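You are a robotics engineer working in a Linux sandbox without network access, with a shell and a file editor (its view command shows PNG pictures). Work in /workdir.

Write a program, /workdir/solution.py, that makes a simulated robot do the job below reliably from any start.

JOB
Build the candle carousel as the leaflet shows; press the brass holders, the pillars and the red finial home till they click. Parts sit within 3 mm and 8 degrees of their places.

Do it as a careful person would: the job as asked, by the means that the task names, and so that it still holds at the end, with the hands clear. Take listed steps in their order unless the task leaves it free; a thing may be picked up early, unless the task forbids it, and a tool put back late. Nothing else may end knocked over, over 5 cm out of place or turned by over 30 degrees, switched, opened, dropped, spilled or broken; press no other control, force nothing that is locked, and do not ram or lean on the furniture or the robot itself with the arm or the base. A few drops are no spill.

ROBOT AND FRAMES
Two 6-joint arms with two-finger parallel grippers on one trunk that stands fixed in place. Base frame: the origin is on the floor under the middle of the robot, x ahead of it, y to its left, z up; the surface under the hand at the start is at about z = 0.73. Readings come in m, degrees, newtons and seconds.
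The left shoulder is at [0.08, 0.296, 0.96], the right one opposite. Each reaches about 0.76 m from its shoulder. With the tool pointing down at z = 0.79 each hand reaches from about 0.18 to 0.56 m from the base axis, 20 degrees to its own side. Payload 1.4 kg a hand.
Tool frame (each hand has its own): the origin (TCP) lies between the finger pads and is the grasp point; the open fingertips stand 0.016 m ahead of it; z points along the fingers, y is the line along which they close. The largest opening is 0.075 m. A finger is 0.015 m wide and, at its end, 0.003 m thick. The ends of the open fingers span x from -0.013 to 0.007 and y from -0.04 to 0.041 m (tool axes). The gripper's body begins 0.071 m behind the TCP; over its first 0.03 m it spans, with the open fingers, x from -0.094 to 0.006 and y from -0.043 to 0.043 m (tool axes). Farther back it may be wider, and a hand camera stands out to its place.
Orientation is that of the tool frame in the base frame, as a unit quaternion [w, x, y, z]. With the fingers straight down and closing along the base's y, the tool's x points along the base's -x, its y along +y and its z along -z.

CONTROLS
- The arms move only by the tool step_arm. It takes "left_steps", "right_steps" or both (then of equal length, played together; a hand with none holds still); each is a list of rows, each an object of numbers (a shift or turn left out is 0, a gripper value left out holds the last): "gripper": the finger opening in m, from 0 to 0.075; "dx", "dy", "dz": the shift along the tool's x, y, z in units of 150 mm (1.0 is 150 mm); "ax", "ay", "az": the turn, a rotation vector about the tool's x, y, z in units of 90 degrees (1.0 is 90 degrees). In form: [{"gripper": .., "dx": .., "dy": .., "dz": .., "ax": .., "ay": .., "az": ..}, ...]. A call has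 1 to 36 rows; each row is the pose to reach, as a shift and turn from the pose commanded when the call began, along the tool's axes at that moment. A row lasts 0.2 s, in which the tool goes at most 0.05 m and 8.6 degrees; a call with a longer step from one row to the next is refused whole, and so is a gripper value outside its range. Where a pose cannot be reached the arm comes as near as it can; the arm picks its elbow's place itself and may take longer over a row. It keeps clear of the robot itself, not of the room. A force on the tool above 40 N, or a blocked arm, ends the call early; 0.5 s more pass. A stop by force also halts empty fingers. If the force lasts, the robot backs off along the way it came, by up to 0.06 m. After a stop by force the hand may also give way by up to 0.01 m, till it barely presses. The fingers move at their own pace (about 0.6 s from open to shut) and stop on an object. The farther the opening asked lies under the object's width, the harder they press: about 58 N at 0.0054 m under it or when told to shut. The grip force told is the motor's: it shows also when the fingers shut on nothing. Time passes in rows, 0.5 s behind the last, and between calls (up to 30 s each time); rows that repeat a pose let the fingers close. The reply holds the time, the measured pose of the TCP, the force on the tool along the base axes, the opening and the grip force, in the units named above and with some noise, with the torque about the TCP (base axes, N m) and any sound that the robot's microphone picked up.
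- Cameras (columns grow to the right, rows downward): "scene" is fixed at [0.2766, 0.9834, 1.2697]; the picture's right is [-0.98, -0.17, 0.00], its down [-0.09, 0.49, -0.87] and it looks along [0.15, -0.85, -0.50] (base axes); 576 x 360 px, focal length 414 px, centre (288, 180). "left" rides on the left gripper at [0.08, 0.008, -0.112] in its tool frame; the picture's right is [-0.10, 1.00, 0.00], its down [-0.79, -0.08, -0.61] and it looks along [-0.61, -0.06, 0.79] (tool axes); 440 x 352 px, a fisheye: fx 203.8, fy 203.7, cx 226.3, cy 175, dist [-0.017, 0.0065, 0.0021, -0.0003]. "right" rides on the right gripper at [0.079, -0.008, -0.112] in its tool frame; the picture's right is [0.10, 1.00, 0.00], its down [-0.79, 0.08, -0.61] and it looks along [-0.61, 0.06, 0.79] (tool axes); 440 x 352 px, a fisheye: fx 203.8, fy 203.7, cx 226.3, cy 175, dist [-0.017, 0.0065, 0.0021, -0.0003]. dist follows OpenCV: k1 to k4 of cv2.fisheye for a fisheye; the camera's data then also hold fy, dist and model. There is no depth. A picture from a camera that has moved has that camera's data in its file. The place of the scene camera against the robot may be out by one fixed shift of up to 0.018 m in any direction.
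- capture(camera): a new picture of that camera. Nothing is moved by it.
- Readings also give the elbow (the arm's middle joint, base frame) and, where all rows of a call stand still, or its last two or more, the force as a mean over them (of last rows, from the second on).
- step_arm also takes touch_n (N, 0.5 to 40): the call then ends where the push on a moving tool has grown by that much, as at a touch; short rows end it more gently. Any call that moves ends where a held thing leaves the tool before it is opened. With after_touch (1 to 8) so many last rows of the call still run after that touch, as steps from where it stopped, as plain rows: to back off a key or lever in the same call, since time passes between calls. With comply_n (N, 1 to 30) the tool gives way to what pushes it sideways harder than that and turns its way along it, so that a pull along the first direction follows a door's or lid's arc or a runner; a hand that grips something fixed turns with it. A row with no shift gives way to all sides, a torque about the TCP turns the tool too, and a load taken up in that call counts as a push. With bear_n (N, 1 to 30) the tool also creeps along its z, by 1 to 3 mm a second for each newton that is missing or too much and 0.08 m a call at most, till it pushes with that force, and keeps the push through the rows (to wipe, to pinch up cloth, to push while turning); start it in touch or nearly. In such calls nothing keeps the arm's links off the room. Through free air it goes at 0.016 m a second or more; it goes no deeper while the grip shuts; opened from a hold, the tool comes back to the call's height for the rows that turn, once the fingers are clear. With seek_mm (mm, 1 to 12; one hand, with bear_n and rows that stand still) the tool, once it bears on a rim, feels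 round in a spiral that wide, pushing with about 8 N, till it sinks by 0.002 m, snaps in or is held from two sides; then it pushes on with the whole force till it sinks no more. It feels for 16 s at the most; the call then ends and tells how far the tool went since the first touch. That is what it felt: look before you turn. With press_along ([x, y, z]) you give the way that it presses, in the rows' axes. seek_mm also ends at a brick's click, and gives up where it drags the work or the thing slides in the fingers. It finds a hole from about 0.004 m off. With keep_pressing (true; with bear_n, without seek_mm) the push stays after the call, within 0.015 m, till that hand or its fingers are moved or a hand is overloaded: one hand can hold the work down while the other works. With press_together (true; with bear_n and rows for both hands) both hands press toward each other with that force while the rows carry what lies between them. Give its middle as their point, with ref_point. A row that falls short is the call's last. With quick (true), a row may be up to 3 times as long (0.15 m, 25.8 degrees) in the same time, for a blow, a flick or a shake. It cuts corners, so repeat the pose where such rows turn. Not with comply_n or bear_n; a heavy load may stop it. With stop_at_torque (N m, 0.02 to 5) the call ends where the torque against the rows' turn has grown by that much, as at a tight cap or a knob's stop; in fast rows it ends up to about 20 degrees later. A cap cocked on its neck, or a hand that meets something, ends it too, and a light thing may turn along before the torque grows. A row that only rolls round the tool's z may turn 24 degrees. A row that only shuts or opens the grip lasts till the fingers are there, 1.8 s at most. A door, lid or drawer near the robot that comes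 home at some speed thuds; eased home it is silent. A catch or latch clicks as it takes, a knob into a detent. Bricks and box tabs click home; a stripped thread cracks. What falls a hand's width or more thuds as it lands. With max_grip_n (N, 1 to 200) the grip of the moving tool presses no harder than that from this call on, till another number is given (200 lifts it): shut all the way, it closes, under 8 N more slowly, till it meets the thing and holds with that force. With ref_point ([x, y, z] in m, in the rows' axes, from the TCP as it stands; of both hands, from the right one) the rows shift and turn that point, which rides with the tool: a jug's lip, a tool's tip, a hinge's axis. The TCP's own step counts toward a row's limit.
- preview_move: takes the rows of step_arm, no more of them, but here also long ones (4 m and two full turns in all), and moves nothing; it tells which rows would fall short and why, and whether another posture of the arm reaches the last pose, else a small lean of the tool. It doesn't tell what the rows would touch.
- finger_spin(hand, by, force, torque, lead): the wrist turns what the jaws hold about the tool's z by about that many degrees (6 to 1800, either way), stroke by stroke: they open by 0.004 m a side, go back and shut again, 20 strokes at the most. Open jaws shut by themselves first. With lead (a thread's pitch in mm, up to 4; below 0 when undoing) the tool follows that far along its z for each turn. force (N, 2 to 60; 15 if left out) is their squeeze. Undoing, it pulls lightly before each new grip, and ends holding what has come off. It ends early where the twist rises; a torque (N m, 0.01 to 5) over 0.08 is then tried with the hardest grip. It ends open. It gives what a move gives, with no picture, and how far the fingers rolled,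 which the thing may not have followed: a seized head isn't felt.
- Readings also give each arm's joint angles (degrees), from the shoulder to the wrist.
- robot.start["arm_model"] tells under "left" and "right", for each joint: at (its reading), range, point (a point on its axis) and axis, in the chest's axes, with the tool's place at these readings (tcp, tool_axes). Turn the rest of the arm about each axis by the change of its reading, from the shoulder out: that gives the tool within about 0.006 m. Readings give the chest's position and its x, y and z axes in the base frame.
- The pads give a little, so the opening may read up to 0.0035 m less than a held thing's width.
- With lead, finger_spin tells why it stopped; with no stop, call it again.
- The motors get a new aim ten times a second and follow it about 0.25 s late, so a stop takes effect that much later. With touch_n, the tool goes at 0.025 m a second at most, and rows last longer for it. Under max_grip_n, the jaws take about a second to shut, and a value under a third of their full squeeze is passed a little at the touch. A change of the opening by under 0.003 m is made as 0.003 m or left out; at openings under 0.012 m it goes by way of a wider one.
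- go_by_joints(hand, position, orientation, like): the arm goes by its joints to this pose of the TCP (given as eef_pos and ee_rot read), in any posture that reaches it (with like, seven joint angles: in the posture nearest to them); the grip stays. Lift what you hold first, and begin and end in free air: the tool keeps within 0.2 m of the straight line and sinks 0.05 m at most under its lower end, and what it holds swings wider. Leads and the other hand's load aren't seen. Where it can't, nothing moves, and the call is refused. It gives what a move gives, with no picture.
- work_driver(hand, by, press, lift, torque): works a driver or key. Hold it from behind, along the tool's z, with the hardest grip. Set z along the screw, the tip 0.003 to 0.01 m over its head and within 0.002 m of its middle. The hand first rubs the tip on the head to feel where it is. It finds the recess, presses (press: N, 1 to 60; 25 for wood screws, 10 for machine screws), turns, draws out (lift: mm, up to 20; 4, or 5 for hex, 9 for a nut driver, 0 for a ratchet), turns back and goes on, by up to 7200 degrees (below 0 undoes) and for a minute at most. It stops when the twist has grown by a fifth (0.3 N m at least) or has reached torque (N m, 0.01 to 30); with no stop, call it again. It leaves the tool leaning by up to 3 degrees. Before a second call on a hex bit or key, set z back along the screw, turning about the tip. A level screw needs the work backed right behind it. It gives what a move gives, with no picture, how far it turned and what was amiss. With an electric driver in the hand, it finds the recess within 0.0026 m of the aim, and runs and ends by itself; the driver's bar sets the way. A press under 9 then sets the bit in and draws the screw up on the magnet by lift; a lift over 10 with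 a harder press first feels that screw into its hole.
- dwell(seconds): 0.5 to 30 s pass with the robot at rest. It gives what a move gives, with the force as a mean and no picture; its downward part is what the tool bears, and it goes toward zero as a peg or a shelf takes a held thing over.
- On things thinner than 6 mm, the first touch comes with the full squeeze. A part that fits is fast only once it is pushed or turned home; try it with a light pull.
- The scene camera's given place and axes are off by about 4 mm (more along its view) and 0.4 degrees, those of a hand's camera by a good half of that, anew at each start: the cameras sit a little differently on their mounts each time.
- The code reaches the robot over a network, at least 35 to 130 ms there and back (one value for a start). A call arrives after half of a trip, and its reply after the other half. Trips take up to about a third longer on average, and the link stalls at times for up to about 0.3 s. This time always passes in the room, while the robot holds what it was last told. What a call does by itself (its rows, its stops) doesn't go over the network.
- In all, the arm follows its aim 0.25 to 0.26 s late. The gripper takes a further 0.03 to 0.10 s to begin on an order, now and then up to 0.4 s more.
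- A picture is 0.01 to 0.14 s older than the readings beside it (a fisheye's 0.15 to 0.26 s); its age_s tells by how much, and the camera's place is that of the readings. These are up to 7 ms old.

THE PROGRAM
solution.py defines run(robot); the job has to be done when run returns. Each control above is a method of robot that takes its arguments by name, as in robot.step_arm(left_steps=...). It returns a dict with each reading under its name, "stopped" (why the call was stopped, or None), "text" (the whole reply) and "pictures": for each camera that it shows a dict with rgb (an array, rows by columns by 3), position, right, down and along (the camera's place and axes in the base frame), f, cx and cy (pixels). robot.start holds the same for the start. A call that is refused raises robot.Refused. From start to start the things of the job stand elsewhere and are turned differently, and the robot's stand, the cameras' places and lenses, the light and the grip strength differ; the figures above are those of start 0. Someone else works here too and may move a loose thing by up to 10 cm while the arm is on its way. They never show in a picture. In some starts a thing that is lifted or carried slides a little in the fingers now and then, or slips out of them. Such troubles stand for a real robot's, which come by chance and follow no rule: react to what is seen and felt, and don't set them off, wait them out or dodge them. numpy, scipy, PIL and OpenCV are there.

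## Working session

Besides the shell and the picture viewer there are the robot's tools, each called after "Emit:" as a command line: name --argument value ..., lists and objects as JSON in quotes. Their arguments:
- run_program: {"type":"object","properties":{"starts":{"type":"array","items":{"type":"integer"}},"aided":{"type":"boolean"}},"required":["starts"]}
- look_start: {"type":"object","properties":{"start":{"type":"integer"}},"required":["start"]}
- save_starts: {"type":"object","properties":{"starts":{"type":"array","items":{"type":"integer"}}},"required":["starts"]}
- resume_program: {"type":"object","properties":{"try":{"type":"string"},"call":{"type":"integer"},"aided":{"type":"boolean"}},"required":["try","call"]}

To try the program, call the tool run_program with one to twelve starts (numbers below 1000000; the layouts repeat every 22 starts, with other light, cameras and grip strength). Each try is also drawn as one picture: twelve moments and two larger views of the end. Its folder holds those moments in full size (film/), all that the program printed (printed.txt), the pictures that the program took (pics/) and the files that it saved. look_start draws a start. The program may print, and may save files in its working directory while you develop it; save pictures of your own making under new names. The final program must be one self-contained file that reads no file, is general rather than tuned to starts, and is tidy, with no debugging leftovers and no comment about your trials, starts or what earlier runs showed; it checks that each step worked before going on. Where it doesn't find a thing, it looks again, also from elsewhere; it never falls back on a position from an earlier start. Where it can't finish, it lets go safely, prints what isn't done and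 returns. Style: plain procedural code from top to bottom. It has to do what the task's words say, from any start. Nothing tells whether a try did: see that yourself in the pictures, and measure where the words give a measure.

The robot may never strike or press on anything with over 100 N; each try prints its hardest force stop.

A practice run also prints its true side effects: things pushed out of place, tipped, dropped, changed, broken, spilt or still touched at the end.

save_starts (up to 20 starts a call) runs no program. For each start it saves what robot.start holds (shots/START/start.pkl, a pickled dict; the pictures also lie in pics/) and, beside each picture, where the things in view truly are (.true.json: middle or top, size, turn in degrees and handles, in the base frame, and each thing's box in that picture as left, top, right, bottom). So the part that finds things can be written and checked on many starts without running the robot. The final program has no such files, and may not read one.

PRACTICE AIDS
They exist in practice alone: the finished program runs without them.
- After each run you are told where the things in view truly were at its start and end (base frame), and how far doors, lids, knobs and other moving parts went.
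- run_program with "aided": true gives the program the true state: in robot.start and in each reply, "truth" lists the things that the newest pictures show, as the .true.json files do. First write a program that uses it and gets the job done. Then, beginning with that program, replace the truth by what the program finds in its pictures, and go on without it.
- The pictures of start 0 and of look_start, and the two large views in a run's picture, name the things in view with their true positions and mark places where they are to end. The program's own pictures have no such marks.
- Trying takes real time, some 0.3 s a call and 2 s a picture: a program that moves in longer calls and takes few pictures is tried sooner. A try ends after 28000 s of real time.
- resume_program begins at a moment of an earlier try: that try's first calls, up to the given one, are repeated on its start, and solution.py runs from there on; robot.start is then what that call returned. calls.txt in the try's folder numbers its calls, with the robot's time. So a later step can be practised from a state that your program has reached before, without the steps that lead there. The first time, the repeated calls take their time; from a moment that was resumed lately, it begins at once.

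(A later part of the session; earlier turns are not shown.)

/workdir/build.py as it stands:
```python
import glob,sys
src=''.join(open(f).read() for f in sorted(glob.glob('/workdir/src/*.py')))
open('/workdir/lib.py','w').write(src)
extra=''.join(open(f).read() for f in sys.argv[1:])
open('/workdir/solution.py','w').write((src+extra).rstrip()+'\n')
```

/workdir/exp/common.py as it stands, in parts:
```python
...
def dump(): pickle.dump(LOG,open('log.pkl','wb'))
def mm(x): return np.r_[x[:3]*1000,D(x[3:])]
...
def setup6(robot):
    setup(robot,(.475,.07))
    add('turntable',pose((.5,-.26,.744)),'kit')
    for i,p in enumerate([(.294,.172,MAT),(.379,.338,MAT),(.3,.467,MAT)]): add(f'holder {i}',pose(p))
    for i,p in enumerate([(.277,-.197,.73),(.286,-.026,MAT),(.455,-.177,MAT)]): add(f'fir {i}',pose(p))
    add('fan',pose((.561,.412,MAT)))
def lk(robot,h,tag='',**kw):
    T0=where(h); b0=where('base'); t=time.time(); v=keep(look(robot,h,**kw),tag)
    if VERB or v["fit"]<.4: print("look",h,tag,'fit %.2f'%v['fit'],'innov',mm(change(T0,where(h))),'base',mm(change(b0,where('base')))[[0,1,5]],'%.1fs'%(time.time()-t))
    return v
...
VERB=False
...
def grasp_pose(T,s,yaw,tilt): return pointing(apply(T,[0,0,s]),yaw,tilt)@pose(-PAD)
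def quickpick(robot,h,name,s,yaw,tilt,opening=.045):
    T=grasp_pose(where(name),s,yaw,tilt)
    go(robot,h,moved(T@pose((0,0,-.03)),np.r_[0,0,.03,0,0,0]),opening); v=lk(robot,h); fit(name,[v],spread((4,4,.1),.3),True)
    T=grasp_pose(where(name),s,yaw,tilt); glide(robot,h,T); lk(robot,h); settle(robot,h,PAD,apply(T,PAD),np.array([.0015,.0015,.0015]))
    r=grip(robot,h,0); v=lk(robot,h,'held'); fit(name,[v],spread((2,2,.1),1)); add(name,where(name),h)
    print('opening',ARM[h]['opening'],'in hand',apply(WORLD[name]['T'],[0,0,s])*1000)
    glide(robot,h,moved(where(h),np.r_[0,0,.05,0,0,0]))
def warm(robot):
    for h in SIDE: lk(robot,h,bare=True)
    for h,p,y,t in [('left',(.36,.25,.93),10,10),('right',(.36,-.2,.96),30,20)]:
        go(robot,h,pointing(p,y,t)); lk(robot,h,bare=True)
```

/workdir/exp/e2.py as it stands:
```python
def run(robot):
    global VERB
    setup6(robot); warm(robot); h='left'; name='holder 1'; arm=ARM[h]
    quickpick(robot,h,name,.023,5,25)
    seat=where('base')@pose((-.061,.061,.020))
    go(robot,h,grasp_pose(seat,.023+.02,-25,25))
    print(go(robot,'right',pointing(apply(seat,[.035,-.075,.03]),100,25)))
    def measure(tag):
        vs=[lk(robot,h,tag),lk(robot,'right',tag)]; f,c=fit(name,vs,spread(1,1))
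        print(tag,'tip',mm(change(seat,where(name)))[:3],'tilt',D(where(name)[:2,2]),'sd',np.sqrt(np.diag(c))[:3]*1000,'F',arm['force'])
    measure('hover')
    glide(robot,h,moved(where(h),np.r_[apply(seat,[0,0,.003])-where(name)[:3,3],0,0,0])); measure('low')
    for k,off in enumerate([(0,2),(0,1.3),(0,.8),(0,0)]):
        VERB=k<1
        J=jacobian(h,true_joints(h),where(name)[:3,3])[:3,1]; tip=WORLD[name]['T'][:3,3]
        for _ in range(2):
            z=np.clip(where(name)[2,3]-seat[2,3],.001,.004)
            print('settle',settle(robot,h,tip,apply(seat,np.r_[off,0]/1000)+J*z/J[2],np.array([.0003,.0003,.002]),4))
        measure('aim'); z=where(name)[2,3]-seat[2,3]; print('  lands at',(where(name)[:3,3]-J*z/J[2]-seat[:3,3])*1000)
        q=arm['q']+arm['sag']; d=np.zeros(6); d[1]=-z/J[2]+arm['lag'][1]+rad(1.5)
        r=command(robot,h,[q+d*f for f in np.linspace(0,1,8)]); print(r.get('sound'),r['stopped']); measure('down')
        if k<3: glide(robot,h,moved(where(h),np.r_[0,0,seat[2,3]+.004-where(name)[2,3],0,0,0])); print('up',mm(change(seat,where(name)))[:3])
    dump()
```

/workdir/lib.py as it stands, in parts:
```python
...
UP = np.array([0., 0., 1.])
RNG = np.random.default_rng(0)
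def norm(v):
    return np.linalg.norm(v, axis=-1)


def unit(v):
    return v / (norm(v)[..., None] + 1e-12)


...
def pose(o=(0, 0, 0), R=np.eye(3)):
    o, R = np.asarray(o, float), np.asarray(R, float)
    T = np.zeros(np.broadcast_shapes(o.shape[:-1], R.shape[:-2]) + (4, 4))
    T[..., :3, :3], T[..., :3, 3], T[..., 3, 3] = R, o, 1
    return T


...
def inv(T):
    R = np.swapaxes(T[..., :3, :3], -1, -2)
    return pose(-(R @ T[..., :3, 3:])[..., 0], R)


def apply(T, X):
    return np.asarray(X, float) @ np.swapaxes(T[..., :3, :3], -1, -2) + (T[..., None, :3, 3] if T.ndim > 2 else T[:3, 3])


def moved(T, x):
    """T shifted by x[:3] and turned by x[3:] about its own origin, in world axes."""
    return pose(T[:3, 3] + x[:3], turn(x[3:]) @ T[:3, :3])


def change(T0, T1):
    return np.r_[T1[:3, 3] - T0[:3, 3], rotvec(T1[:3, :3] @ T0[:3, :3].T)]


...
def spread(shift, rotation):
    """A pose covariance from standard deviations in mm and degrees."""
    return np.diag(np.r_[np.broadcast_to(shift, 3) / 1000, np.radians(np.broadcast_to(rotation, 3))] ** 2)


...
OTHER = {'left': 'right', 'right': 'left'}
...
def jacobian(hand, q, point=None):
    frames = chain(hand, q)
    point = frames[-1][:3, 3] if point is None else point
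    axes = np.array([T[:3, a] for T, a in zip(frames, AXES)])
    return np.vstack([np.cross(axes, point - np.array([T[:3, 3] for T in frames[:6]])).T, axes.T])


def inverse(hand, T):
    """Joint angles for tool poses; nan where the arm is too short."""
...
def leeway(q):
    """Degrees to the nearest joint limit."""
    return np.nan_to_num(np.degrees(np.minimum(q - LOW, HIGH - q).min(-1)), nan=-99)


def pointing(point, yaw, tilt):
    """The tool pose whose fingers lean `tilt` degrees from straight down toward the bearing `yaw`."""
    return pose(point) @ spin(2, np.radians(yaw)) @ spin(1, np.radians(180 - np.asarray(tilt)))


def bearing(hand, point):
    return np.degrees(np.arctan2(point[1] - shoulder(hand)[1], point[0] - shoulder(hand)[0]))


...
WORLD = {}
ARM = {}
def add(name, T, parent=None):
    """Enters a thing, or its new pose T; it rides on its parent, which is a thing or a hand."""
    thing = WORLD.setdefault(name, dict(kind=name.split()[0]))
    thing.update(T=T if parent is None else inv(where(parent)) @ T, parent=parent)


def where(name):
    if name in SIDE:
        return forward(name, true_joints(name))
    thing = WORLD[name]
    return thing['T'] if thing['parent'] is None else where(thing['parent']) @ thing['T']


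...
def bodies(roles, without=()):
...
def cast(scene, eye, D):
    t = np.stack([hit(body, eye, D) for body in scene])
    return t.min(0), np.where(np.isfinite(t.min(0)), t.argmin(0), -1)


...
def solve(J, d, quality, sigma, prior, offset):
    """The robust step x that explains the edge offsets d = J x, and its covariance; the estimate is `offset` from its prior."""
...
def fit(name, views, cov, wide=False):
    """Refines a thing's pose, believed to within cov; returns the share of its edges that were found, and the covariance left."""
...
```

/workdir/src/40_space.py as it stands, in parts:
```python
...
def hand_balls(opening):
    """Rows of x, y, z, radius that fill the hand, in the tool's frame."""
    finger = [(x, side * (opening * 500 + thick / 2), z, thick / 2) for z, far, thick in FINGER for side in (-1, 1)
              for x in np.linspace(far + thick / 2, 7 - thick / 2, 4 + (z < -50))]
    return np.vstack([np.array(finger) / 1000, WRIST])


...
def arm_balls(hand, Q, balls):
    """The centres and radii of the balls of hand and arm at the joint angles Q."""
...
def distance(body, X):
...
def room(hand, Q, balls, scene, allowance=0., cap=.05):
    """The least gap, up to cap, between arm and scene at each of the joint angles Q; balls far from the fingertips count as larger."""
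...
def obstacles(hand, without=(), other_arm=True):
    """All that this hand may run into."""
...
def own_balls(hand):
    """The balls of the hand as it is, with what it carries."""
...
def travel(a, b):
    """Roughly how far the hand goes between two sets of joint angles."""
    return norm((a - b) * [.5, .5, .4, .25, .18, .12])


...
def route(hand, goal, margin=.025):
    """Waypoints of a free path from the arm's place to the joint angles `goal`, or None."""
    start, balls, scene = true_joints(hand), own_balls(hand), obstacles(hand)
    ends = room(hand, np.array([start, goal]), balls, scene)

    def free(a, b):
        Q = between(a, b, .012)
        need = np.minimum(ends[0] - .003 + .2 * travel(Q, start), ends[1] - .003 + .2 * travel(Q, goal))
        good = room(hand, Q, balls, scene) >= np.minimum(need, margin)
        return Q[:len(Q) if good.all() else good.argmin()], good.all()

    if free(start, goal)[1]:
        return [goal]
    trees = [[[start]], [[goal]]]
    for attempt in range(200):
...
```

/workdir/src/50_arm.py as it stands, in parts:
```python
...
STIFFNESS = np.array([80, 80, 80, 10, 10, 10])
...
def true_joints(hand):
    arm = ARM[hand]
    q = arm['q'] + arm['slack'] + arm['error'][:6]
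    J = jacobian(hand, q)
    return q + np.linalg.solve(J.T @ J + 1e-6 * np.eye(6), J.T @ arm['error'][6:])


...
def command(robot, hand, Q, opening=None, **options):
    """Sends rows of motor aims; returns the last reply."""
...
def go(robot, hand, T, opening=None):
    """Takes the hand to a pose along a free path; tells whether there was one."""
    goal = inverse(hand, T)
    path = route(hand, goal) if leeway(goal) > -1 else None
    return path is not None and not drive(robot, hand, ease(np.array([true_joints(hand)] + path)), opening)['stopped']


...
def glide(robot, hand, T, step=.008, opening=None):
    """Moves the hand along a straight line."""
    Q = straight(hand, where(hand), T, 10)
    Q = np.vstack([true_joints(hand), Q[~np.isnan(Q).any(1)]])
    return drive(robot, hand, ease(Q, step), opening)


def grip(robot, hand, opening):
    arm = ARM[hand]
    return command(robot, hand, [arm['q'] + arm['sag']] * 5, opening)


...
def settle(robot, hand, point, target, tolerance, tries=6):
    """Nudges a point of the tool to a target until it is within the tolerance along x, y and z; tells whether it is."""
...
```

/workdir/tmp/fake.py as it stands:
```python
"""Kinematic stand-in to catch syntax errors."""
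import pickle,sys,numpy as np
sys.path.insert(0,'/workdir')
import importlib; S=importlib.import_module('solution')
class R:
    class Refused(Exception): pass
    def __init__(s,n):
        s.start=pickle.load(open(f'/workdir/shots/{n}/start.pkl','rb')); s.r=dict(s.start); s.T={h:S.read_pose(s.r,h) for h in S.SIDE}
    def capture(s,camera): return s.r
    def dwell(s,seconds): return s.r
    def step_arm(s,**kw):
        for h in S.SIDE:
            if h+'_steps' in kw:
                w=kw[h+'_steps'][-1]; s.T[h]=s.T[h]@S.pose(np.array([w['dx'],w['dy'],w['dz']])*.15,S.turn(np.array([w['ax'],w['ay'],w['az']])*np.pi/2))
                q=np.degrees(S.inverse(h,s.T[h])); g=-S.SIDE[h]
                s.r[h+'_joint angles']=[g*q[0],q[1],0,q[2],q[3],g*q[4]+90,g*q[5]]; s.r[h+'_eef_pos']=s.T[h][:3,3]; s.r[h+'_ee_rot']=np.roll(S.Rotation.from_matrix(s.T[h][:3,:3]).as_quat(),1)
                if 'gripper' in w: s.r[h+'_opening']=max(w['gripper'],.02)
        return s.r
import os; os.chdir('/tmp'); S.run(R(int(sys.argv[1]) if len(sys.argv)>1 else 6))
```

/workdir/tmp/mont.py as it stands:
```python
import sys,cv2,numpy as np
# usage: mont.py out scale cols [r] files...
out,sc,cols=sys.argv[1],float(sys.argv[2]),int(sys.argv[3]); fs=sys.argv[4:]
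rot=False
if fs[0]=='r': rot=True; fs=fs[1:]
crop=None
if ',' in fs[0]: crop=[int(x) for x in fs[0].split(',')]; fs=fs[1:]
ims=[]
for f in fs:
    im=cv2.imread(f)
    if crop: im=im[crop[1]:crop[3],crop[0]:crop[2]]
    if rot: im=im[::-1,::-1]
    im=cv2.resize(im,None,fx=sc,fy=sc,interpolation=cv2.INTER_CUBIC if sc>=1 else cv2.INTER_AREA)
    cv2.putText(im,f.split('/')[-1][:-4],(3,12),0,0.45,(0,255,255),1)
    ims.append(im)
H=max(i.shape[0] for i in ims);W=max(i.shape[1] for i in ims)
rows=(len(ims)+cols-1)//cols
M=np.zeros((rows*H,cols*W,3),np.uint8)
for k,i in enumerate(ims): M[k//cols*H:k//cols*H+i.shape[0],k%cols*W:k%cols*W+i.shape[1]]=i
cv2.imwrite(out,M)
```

Emit:
run_program --starts '[6]'

```text
start 6: the program ran to its end; ended at 116 s after 91 calls; force stops 0; side effects: carousel cup2 is still touched; picture: runs/011_start6/film.png
truly, at the start (base frame, m): carousel base middle [0.475, 0.07, 0.757], turned -90.0 degrees; small candle middle [0.33, -0.1, 0.774], turned -90.0 degrees; small candle middle [0.33, -0.16, 0.774], turned -90.0 degrees; small candle middle [0.33, -0.22, 0.774], turned -90.0 degrees; small candle middle [0.33, -0.28, 0.774], turned -90.0 degrees; white turntable middle [0.5, -0.26, 0.837], turned -90.0 degrees; wooden fir middle [0.277, -0.197, 0.76], turned 24.0 degrees; wooden fir middle [0.286, -0.026, 0.772], turned -75.0 degrees; wooden fir middle [0.455, -0.177, 0.772], turned -54.0 degrees; red crossbar middle [0.593, -0.17, 0.759], turned -90.0 degrees; fan wheel middle [0.561, 0.412, 0.757], turned 18.0 degrees; turned pillar middle [0.5, -0.095, 0.815], turned -90.0 degrees; turned pillar middle [0.5, -0.16, 0.815], turned -90.0 degrees; brass candle holder middle [0.294, 0.172, 0.756],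 turned 8.0 degrees; brass candle holder middle [0.3, 0.467, 0.756], turned -169.0 degrees; brass candle holder middle [0.379, 0.338, 0.756], turned -78.0 degrees
truly, at the end (base frame, m): carousel base middle [0.476, 0.068, 0.757], turned -90.0 degrees; small candle middle [0.33, -0.1, 0.774], turned -90.0 degrees; small candle middle [0.33, -0.16, 0.774], turned -90.0 degrees; small candle middle [0.33, -0.22, 0.774], turned -90.0 degrees; small candle middle [0.33, -0.28, 0.774], turned -90.0 degrees; white turntable middle [0.5, -0.26, 0.837], turned -90.0 degrees; wooden fir middle [0.277, -0.197, 0.76], turned 24.0 degrees; wooden fir middle [0.286, -0.026, 0.772], turned -75.0 degrees; wooden fir middle [0.455, -0.177, 0.772], turned -54.0 degrees; fan wheel middle [0.561, 0.412, 0.757], turned 18.0 degrees; turned pillar middle [0.5, -0.095, 0.815], turned -90.0 degrees; turned pillar middle [0.5, -0.16, 0.815], turned -90.0 degrees; brass candle holder middle [0.294, 0.172, 0.756], turned 8.0 degrees; brass candle holder middle [0.3, 0.467, 0.756], turned -169.0 degrees; brass candle holder middle [0.398, 0.151, 0.767], turned -96.0 degrees; brass candle holder middle [0.292, 0.054, 0.756], turned -65.0 degrees
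opening 0.0202 in hand [-2.34 -0.31  9.77]
True
hover tip [-11.54  20.22   2.93] tilt [ 3.27 -4.69] sd [0.45 0.48 0.32] F [ 2.3  4.2 -6.5]
low tip [-13.1   21.41   0.68] tilt [ 6.22 -8.05] sd [0.52 0.47 0.45] F [-0.7  5.6  1.4]
   nudge [ 0.    0.    0.   -4.32  3.42  0.  ] got [ 0.01 -0.07  0.02 -0.11  0.38  0.1 ]
   nudge [ 0.    0.    0.   -4.2   3.08  0.  ] got [ 0.23  0.01  0.01 -0.02  0.22  0.09]
   nudge [ 0.    0.    0.   -4.19  3.35  0.  ] got [ 0.27  0.01 -0.02 -0.01  0.5   0.19]
   nudge [ 0.    0.    0.   -4.16  3.43  0.  ] got [ 0.18 -0.06  0.07 -0.07  0.4   0.11]
settle False
   nudge [ 0.    0.    0.   -4.16  3.41  0.  ] got [ 0.   -0.   -0.01 -0.01  0.18  0.1 ]
   nudge [ 0.    0.    0.   -4.15  3.27  0.  ] got [ 0.07  0.   -0.01  0.01  0.23  0.12]
   nudge [ 0.    0.    0.   -4.14  3.22  0.  ] got [ 0.    0.   -0.03 -0.01  0.07 -0.01]
   nudge [ 0.    0.    0.   -4.09  3.14  0.  ] got [ 0.09 -0.    0.   -0.    0.1   0.04]
settle False
look left aim fit 0.62 innov [-0.15  1.16 -0.37  0.01  0.05  0.13] base [ 0.01 -0.03  0.  ] 3.4s
look right aim fit 0.71 innov [ 0.69 -1.07  0.23  0.07 -0.   -0.13] base [-0.02  0.05 -0.01] 1.0s
aim tip [-12.71  21.49   0.79] tilt [ 7.15 -6.26] sd [0.46 0.47 0.33] F [-0.6  1.2  2. ]
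  lands at [-13.11  21.69   0.  ]
None None
look left down fit 0.63 innov [ 0.76 -1.22  1.23 -0.23 -0.08 -0.02] base [-0.02  0.04 -0.  ] 3.2s
look right down fit 0.71 innov [ 0.05 -0.21  0.05  0.03  0.02 -0.05] base [ 0.01  0.02 -0.01] 1.0s
down tip [-12.86  21.95   0.79] tilt [ 7.61 -6.41] sd [0.46 0.46 0.33] F [-3.4  2.1  8.5]
up [-14.18  24.29   2.47]
settle False
settle False
aim tip [-16.89  22.39  -5.51] tilt [ 8.33 -2.92] sd [0.49 0.45 0.38] F [ 0.   1.4 -0.4]
  lands at [-14.1   21.08   0.  ]
None None
down tip [-18.88  23.36  -8.18] tilt [ 8.99 -3.08] sd [0.44 0.44 0.33] F [-0.7  0.4  3.3]
up [-21.87  26.35  -5.4 ]
settle False
settle False
aim tip [-17.68  20.91  -8.24] tilt [ 8.81 -0.98] sd [0.47 0.46 0.36] F [ 1.9  0.3 -4.5]
  lands at [-13.18  18.96   0.  ]
None None
down tip [-18.61  21.56  -8.69] tilt [ 9.07 -1.08] sd [0.49 0.47 0.4 ] F [-1.   0.1  1.4]
up [-25.05  26.87  -3.75]
settle False
settle False
aim tip [-18.54  19.7   -7.38] tilt [8.4  2.17] sd [0.48 0.47 0.35] F [-2.2  1.1 -1.4]
  lands at [-14.48  18.01   0.  ]
None None
down tip [-19.71  20.78  -8.18] tilt [8.84 1.87] sd [0.48 0.47 0.33] F [-1.3 -0.3  0.6]
```

```bash
cd /workdir; python tmp/mont.py tmp/a.png 0.65 3 $(ls runs/011_start6/film/*.png | sed -n '3,8p')
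```

```text
(no output)
```

View /workdir/tmp/a.png

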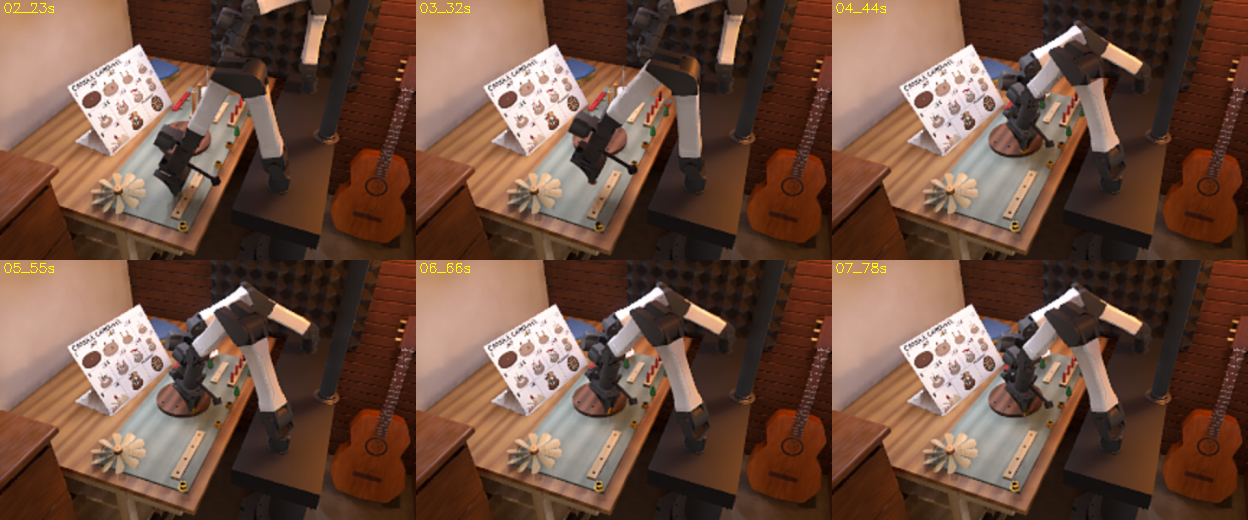

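```bash
cd /workdir; python - <<'E'
s=open('src/40_space.py').read()
s=s.replace("""    ends = room(hand, np.array([start, goal]), balls, scene)
""","""    ends = room(hand, np.array([start, goal]), balls, scene)
    if ends[1] < .004:
        return None
""")
open('src/40_space.py','w').write(s)
E
cat > src/60_watch.py <<'E'
# ---------------------------------------------------------------- choosing where to look from

def vantages(hand, X, near, far, across=None, n=1500):
    """Tool poses, best first, from which this hand's camera sees the points X; if given, square to the direction `across`."""
    target, mount = X.mean(0), ARM[hand]['mount']
    azimuth, rise, reach = RNG.uniform(-180, 180, n), np.radians(RNG.uniform(12, 65, n)), RNG.uniform(near, far, n)
    azimuth = bearing(hand, target) + azimuth * .7
    sight = np.stack([np.cos(np.radians(azimuth)) * np.cos(rise), np.sin(np.radians(azimuth)) * np.cos(rise), -np.sin(rise)], 1)
    eye = target - sight * reach[:, None]
    T = pointing(np.zeros(3), azimuth + RNG.uniform(-45, 45, n), 90 - np.degrees(rise) - RNG.uniform(-5, 30, n))
    T[:, :3, 3] = eye - T[:, :3, :3] @ mount[:3, 3]
    seen = unit(apply(inv(T @ mount), X))
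    Q = inverse(hand, T)
    good = (leeway(Q) > 4) & ((seen[..., 1] < -.2) & (seen[..., 2] > .66)).all(1)
    T, Q, eye, sight, reach = T[good], Q[good], eye[good], sight[good], reach[good]
    if not len(T):
        return T
    gap = room(hand, Q, own_balls(hand), obstacles(hand))
    balls, radius = arm_balls(OTHER[hand], true_joints(OTHER[hand]), hand_balls(ARM[OTHER[hand]]['opening']))
    scene, shown = bodies(('seen', 'solid')), np.zeros(len(T))
    for x in X:
        D = unit(eye - x)
        blocked = ((balls - x) @ D.T > 0) & (norm(balls - x)[:, None] ** 2 - ((balls - x) @ D.T) ** 2 < (radius[:, None] + .002) ** 2)
        shown += ~blocked.any(0) & (cast([b for b in scene if distance(b, x[None])[0] > .001], x, D)[0] > reach)
    score = shown / len(X) * near / reach * np.minimum(gap / .03, 1) - .1 * travel(Q, true_joints(hand))
    if across is not None:
        score *= norm(np.cross(sight, across)) ** 2
    order = np.argsort(-score)
    return T[order[gap[order] > .018]]


def watch(robot, hand, X, near=.13, far=.28, across=None):
    """Takes the hand to a place from which its camera sees the points X."""
    return any(go(robot, hand, T) for T in vantages(hand, X, near, far, across)[:4])


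E
python - <<'E'
s=open('/workdir/exp/e2.py').read()
s=s.replace("print(go(robot,'right',pointing(apply(seat,[.035,-.075,.03]),100,25)))","X=apply(seat,[(x,y,z) for x,y in[(.01,0),(-.01,0),(0,.01),(0,-.01)] for z in(.002,.012,.03)]); print(watch(robot,'right',X,across=unit(X[0]-(where(h)@arm['mount'])[:3,3])))")
open('/workdir/exp/e2.py','w').write(s)
E
python build.py exp/common.py exp/e2.py; python tmp/fake.py 2>&1 | tail -2
```

```text
look right down fit 0.09 innov [0. 0. 0. 0. 0. 0.] base [-0.  0.  0.] 0.1s
down tip [ -2.71  -1.19 -12.88] tilt [ 6.61 -9.67] sd [0.89 0.78 0.84] F [0.5 1.  0.1]
```

Emit:
run_program --starts '[6]'

```text
start 6: the program ran to its end; ended at 117 s after 93 calls; force stops 0; side effects: carousel cup2 is still touched; picture: runs/012_start6/film.png
truly, at the start (base frame, m): carousel base middle [0.475, 0.07, 0.757], turned -90.0 degrees; small candle middle [0.33, -0.1, 0.774], turned -90.0 degrees; small candle middle [0.33, -0.16, 0.774], turned -90.0 degrees; small candle middle [0.33, -0.22, 0.774], turned -90.0 degrees; small candle middle [0.33, -0.28, 0.774], turned -90.0 degrees; white turntable middle [0.5, -0.26, 0.837], turned -90.0 degrees; wooden fir middle [0.277, -0.197, 0.76], turned 24.0 degrees; wooden fir middle [0.286, -0.026, 0.772], turned -75.0 degrees; wooden fir middle [0.455, -0.177, 0.772], turned -54.0 degrees; red crossbar middle [0.593, -0.17, 0.759], turned -90.0 degrees; fan wheel middle [0.561, 0.412, 0.757], turned 18.0 degrees; turned pillar middle [0.5, -0.095, 0.815], turned -90.0 degrees; turned pillar middle [0.5, -0.16, 0.815], turned -90.0 degrees; brass candle holder middle [0.294, 0.172, 0.756], turned 8.0 degrees; brass candle holder middle [0.3, 0.467, 0.756],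 turned -169.0 degrees; brass candle holder middle [0.379, 0.338, 0.756], turned -78.0 degrees
truly, at the end (base frame, m): carousel base middle [0.474, 0.07, 0.757], turned -90.0 degrees; small candle middle [0.33, -0.1, 0.774], turned -90.0 degrees; small candle middle [0.33, -0.16, 0.774], turned -90.0 degrees; small candle middle [0.33, -0.22, 0.774], turned -90.0 degrees; small candle middle [0.33, -0.28, 0.774], turned -90.0 degrees; white turntable middle [0.5, -0.26, 0.837], turned -90.0 degrees; wooden fir middle [0.277, -0.197, 0.76], turned 24.0 degrees; wooden fir middle [0.286, -0.026, 0.772], turned -75.0 degrees; wooden fir middle [0.455, -0.177, 0.772], turned -54.0 degrees; red crossbar middle [0.593, -0.17, 0.759], turned -90.0 degrees; fan wheel middle [0.561, 0.412, 0.757], turned 18.0 degrees; turned pillar middle [0.5, -0.095, 0.815], turned -90.0 degrees; turned pillar middle [0.5, -0.16, 0.815], turned -90.0 degrees; brass candle holder middle [0.294, 0.172, 0.756], turned 8.0 degrees; brass candle holder middle [0.3, 0.467, 0.756], turned -169.0 degrees; brass candle holder middle [0.412, 0.132, 0.775], turned -104.0 degrees
opening 0.0281 in hand [-3.03 -0.01  6.9 ]
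True
hover tip [-0.86 -0.6  19.85] tilt [-0.27 -0.87] sd [0.63 0.44 0.5 ] F [-2.9  1.3 -0.6]
low tip [ 0.98 -1.38  3.05] tilt [-0.2  -0.93] sd [0.5  0.37 0.39] F [-0.7 -0.7  1.2]
   nudge [ 0.    0.    0.    0.16 -0.77  0.  ] got [ 0.   -0.11  0.03  0.03 -0.41 -0.02]
   nudge [ 0.    0.    0.    0.18 -0.37  0.  ] got [ 0.    0.01  0.    0.2  -0.69  0.01]
   nudge [0.   0.   0.   0.   0.32 0.  ] got [ 0.   -0.02  0.01 -0.01  0.41 -0.03]
   nudge [ 0.   0.   0.   0.  -0.1  0. ] got [-0.04  0.   -0.01  0.   -0.09  0.02]
settle True
   nudge [ 0.    0.    0.   -0.06 -0.08  0.  ] got [ 0.   -0.   -0.02 -0.01  0.06 -0.01]
   nudge [ 0.    0.    0.    0.   -0.14  0.  ] got [ 0.    0.01  0.   -0.   -0.06 -0.01]
   nudge [ 0.    0.    0.    0.   -0.08  0.  ] got [-0.    0.   -0.01  0.   -0.03  0.04]
settle True
look left aim fit 0.62 innov [-0.18 -0.19 -0.43 -0.06  0.05 -0.03] base [0.01 0.01 0.  ] 3.1s
look right aim fit 0.56 innov [ 0.05  0.06 -0.14 -0.04 -0.01  0.04] base [ 0.   -0.01  0.  ] 0.9s
aim tip [1.07 1.07 3.01] tilt [-0.26 -1.77] sd [0.53 0.39 0.41] F [-0.7  0.4 -1.1]
  lands at [-0.35  1.75  0.  ]
None None
look left down fit 0.62 innov [ 0.4   0.02  0.62  0.06 -0.1  -0.01] base [-0.02  0.02 -0.  ] 3.9s
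look right down fit 0.57 innov [ 0.06 -0.14 -0.07 -0.03 -0.01 -0.  ] base [ 0.01  0.01 -0.  ] 1.2s
down tip [-0.14  1.27 -2.87] tilt [ 0.17 -1.74] sd [0.53 0.39 0.37] F [-2.8  2.4  5.2]
up [ 0.19  1.15 -0.74]
settle False
settle False
aim tip [ 0.01  1.15 -2.35] tilt [ 0.1 -1.7] sd [0.53 0.4  0.37] F [ 0.4 -0.6 -0.5]
  lands at [1.14 0.61 0.  ]
None None
down tip [ 0.12  1.03 -3.31] tilt [ 0.06 -1.57] sd [0.54 0.4  0.38] F [-2.6  1.2  4.9]
up [ 0.31  0.85 -1.48]
settle False
settle False
aim tip [ 0.08  1.01 -3.09] tilt [-0.08 -1.48] sd [0.52 0.39 0.37] F [ 1.3 -0.1 -0.7]
  lands at [1.57 0.3  0.  ]
None None
down tip [ 0.23  1.03 -3.29] tilt [-0.27 -1.4 ] sd [0.53 0.4  0.37] F [-2.3  2.1  6.6]
up [-2.26  2.27  4.96]
settle False
settle False
aim tip [ 2.49 -1.16  4.83] tilt [-1.33 -0.77] sd [0.51 0.39 0.37] F [-0.1 -0.1 -0.8]
  lands at [ 0.22 -0.07  0.  ]
None None
down tip [-0.28  0.88 -3.38] tilt [-0.25 -1.35] sd [0.53 0.42 0.39] F [-3.2  1.9  5.6]
```

```bash
cd /workdir; python tmp/show.py 012;  python tmp/show.py 012 4 26 6 8n:holder_1 10n:holder_1 14n:holder_1 13n:holder_1 8:holder_1 10:holder_1 14:holder_1 13:holder_1
```

```text
[(0, ''), (1, ''), (2, ''), (3, ''), (4, ''), (5, ''), (6, 'held'), (7, 'hover'), (8, 'hover'), (9, 'low'), (10, 'low'), (11, 'aim'), (12, 'aim'), (13, 'down'), (14, 'down'), (15, 'aim'), (16, 'aim'), (17, 'down'), (18, 'down'), (19, 'aim'), (20, 'aim'), (21, 'down'), (22, 'down'), (23, 'aim'), (24, 'aim'), (25, 'down'), (26, 'down')]
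```

View /workdir/tmp/a.png

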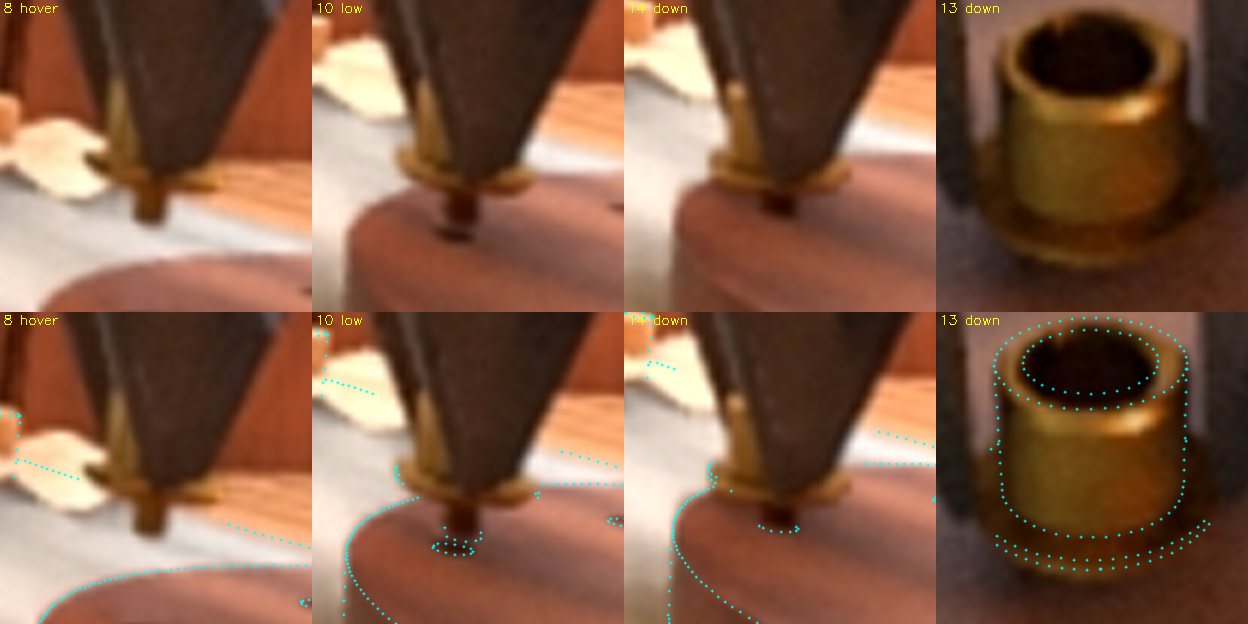

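```bash
cd /workdir; cat > exp/e3.py <<'E'
def run(robot):
    global VERB
    setup6(robot); warm(robot); h='left'; name='holder 1'; arm=ARM[h]
    quickpick(robot,h,name,.026,5,25)
    seat=where('base')@pose((-.061,.061,.020))
    go(robot,h,grasp_pose(seat,.026+.02,-25,25))
    X=apply(seat,[(x,y,z) for x,y in[(.01,0),(-.01,0),(0,.01),(0,-.01)] for z in(.002,.012,.03)]); watch(robot,'right',X,across=unit(X[0]-(where(h)@arm['mount'])[:3,3]))
    def state(tag,r=None): print(tag,'tip',mm(change(seat,where(name)))[:3],'tilt',D(where(name)[:2,2]),'F',arm['force'],*([r['stopped'],[l for l in r['text'].split('\n') if not l.startswith(('left','right','chest','time'))]] if r else []))
    def measure(tag):
        vs=[lk(robot,h,tag),lk(robot,'right',tag)]; f,c=fit(name,vs,spread(.5,.3)); state(tag)
    measure('hover')
    def load(F): return jacobian(h,true_joints(h),where(name)[:3,3])[:3].T@(-UP*F)/STIFFNESS
    def aim(off):
        glide(robot,h,moved(where(h),np.r_[apply(seat,np.r_[off,3]/1000)-where(name)[:3,3],0,0,0])); lk(robot,h)
        J=jacobian(h,true_joints(h),where(name)[:3,3])[:3,1]; tip=WORLD[name]['T'][:3,3]
        for _ in range(2):
            z=np.clip(where(name)[2,3]-seat[2,3],.001,.005)
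            settle(robot,h,tip,apply(seat,np.r_[off,0]/1000)+J*z/J[2],np.array([.0003,.0003,.002]),4)
        z=where(name)[2,3]-seat[2,3]; print(off,'lands at',(where(name)[:3,3]-J*z/J[2]-seat[:3,3])*1000,'from %.1f'%(z*1000)); return z,J
    def down(z,J):
        q=arm['q']+arm['sag']; d=np.zeros(6); d[1]=-z/J[2]+arm['lag'][1]+rad(1.2)
        r=command(robot,h,[q+d*f for f in np.linspace(0,1,8)]); state('  down',r)
    def up(): glide(robot,h,moved(where(h),np.r_[0,0,.018,0,0,0]))
    for off in [(0,0),(0,1.5),(0,-1.5),(1.5,0),(-1.5,0),(0,2.5),(0,-2.5),(2.5,0),(-2.5,0)]:
        down(*aim(off)); up()
    down(*aim((0,0))); measure('in'); T0=where(name); q0=arm['q'].copy(); J=jacobian(h,true_joints(h),where(name)[:3,3]); last=None
    for F in (4,8,12,16,20,24,28):
        dq=np.linalg.solve(J,np.r_[0,0,where(name)[2,3]-T0[2,3]-.002,0,0,0]); q=q0+dq+arm['sag']+load(F)+np.sign(dq)*arm['lag']*[0,1,1,1,0,0]
        r=command(robot,h,np.linspace(inverse(h,arm['aim']),q,4)[1:]); state('press %d'%F,r)
    measure('pressed')
    r=command(robot,h,np.linspace(q,arm['q']+arm['sag'],5)[1:]); state('relaxed',r); measure('relaxed'); grip(robot,h,.04); add(name,where(name),'base'); up(); up(); measure('free')
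    dump()
E
python build.py exp/common.py exp/e3.py; python tmp/fake.py 2>&1 | tail -2
```

```text
look right free fit 0.11 innov [0. 0. 0. 0. 0. 0.] base [ 0.  0. -0.] 0.1s
free tip [ -53.78   21.99 -228.89] tilt [18.47 -9.16] F [0.5 1.  0.1]
```

Emit:
run_program --starts '[6]'

```text
start 6: the program ran to its end; ended at 206 s after 149 calls; force stops 0; side effects: none; picture: runs/013_start6/film.png
truly, at the start (base frame, m): carousel base middle [0.475, 0.07, 0.757], turned -90.0 degrees; small candle middle [0.33, -0.1, 0.774], turned -90.0 degrees; small candle middle [0.33, -0.16, 0.774], turned -90.0 degrees; small candle middle [0.33, -0.22, 0.774], turned -90.0 degrees; small candle middle [0.33, -0.28, 0.774], turned -90.0 degrees; white turntable middle [0.5, -0.26, 0.837], turned -90.0 degrees; wooden fir middle [0.277, -0.197, 0.76], turned 24.0 degrees; wooden fir middle [0.286, -0.026, 0.772], turned -75.0 degrees; wooden fir middle [0.455, -0.177, 0.772], turned -54.0 degrees; red crossbar middle [0.593, -0.17, 0.759], turned -90.0 degrees; fan wheel middle [0.561, 0.412, 0.757], turned 18.0 degrees; turned pillar middle [0.5, -0.095, 0.815], turned -90.0 degrees; turned pillar middle [0.5, -0.16, 0.815], turned -90.0 degrees; brass candle holder middle [0.294, 0.172, 0.756], turned 8.0 degrees; brass candle holder middle [0.3, 0.467, 0.756], turned -169.0 degrees; brass candle holder middle [0.379, 0.338, 0.756], turned -78.0 degrees
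truly, at the end (base frame, m): carousel base middle [0.475, 0.07, 0.757], turned -90.0 degrees; small candle middle [0.33, -0.1, 0.774], turned -90.0 degrees; small candle middle [0.33, -0.16, 0.774], turned -90.0 degrees; small candle middle [0.33, -0.22, 0.774], turned -90.0 degrees; small candle middle [0.33, -0.28, 0.774], turned -90.0 degrees; white turntable middle [0.5, -0.26, 0.837], turned -90.0 degrees; wooden fir middle [0.277, -0.197, 0.76], turned 24.0 degrees; wooden fir middle [0.286, -0.026, 0.772], turned -75.0 degrees; wooden fir middle [0.455, -0.177, 0.772], turned -54.0 degrees; red crossbar middle [0.593, -0.17, 0.759], turned -90.0 degrees; fan wheel middle [0.561, 0.412, 0.757], turned 18.0 degrees; turned pillar middle [0.5, -0.095, 0.815], turned -90.0 degrees; turned pillar middle [0.5, -0.16, 0.815], turned -90.0 degrees; brass candle holder middle [0.294, 0.172, 0.756], turned 8.0 degrees; brass candle holder middle [0.3, 0.467, 0.756], turned -169.0 degrees; brass candle holder middle [0.407, 0.141, 0.775], turned -115.0 degrees
opening 0.0209 in hand [-3.21 -0.2   7.17]
hover tip [-2.57  1.07 18.11] tilt [-0.18 -0.32] F [-1.7  0.8  0.1]
(0, 0) lands at [ 0.1  -0.11  0.  ] from 3.1
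  down tip [ 0.13  0.09 -1.92] tilt [-0.17 -0.44] F [-2.9  1.   5.9] None []
(0, 1.5) lands at [-0.19  1.52  0.  ] from 2.7
  down tip [-0.09  1.07 -1.98] tilt [ 0.72 -1.08] F [-1.9  1.2  5.4] None []
(0, -1.5) lands at [-0.26 -1.58  0.  ] from 2.3
  down tip [-0.11 -1.55 -0.2 ] tilt [ 1.12 -0.67] F [-2.3  1.9  5.7] None []
(1.5, 0) lands at [ 1.47 -0.12  0.  ] from 3.0
  down tip [ 1.6  -0.16 -1.37] tilt [ 1.05 -0.68] F [-0.9  0.3  4.6] None []
(-1.5, 0) lands at [-1.31  0.    0.  ] from 2.8
  down tip [-1.49  0.07 -0.57] tilt [ 1.05 -0.37] F [-2.4  0.4  6.2] None []
(0, 2.5) lands at [0.14 2.45 0.  ] from 2.8
  down tip [-0.14  2.37 -0.14] tilt [ 1.19 -0.98] F [-2.6  1.2  5. ] None []
(0, -2.5) lands at [ 0.31 -2.57  0.  ] from 4.4
  down tip [ 0.03 -2.49 -0.37] tilt [ 1.31 -1.55] F [-3.1  2.6  7.5] None []
(2.5, 0) lands at [ 3.35 -0.52  0.  ] from 3.2
  down tip [ 2.94 -0.12 -2.07] tilt [ 1.71 -1.89] F [-1.9  1.   4. ] None []
(-2.5, 0) lands at [-2.58 -0.07  0.  ] from 5.3
  down tip [-2.88 -0.14 -0.21] tilt [ 1.78 -2.26] F [-2.2  1.6  4.8] None []
(0, 0) lands at [-0.08  0.07  0.  ] from 3.7
  down tip [-0.65  0.08 -0.77] tilt [ 2.22 -2.79] F [-1.5  1.5  5.1] None []
in tip [-0.58 -0.04 -0.57] tilt [ 2.11 -2.76] F [-2.1  0.9  6.5]
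press 4 tip [-0.78  0.13 -0.82] tilt [ 2.12 -2.79] F [-0.2  0.4  9.5] None []
press 8 tip [-1.33  0.16 -1.4 ] tilt [ 2.26 -2.79] F [-0.3  0.4 13.8] None []
press 12 tip [-1.74  0.13 -1.97] tilt [ 2.35 -2.78] F [-0.4  0.4 18.6] None []
press 16 tip [-4.31  1.56 -3.8 ] tilt [ 2.7  -3.01] F [-0.2  0.8 24.1] None []
press 20 tip [-6.04  2.07 -6.6 ] tilt [ 3.13 -3.14] F [-0.5  1.5 27. ] None []
press 24 tip [-7.01  2.62 -8.57] tilt [ 3.37 -3.27] F [-1.3  0.2 30.9] None []
press 28 tip [-7.32  2.74 -9.24] tilt [ 3.39 -3.28] F [-2.4 -0.2 35.6] None []
look left pressed fit 0.17 innov [ 0.    0.04 -0.07  0.01  0.    0.02] base [-0.    0.01 -0.  ] 4.0s
pressed tip [-7.5   2.77 -9.35] tilt [ 3.38 -3.3 ] F [-3.   1.1 36.3]
relaxed tip [ 0.04 -0.48 -0.23] tilt [ 1.79 -2.67] F [-1.3 -0.1  6.5] None []
relaxed tip [-0.08 -0.27 -0.71] tilt [ 1.83 -2.67] F [-0.8 -0.1  4.7]
free tip [ 0.01 -0.56 -0.28] tilt [ 1.67 -2.6 ] F [-0.2 -0.4 -2.4]
```

```bash
cd /workdir; python tmp/show.py 013;  python tmp/show.py 013 4 26 6 8n:holder_1 20n:holder_1 22n:holder_1 24n:holder_1 7n:holder_1 19n:holder_1 21n:holder_1 23n:holder_1
```

```text
[(0, ''), (1, ''), (2, ''), (3, ''), (4, ''), (5, ''), (6, 'held'), (7, 'hover'), (8, 'hover'), (9, ''), (10, ''), (11, ''), (12, ''), (13, ''), (14, ''), (15, ''), (16, ''), (17, ''), (18, ''), (19, 'in'), (20, 'in'), (21, 'pressed'), (22, 'pressed'), (23, 'relaxed'), (24, 'relaxed'), (25, 'free'), (26, 'free')]
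```

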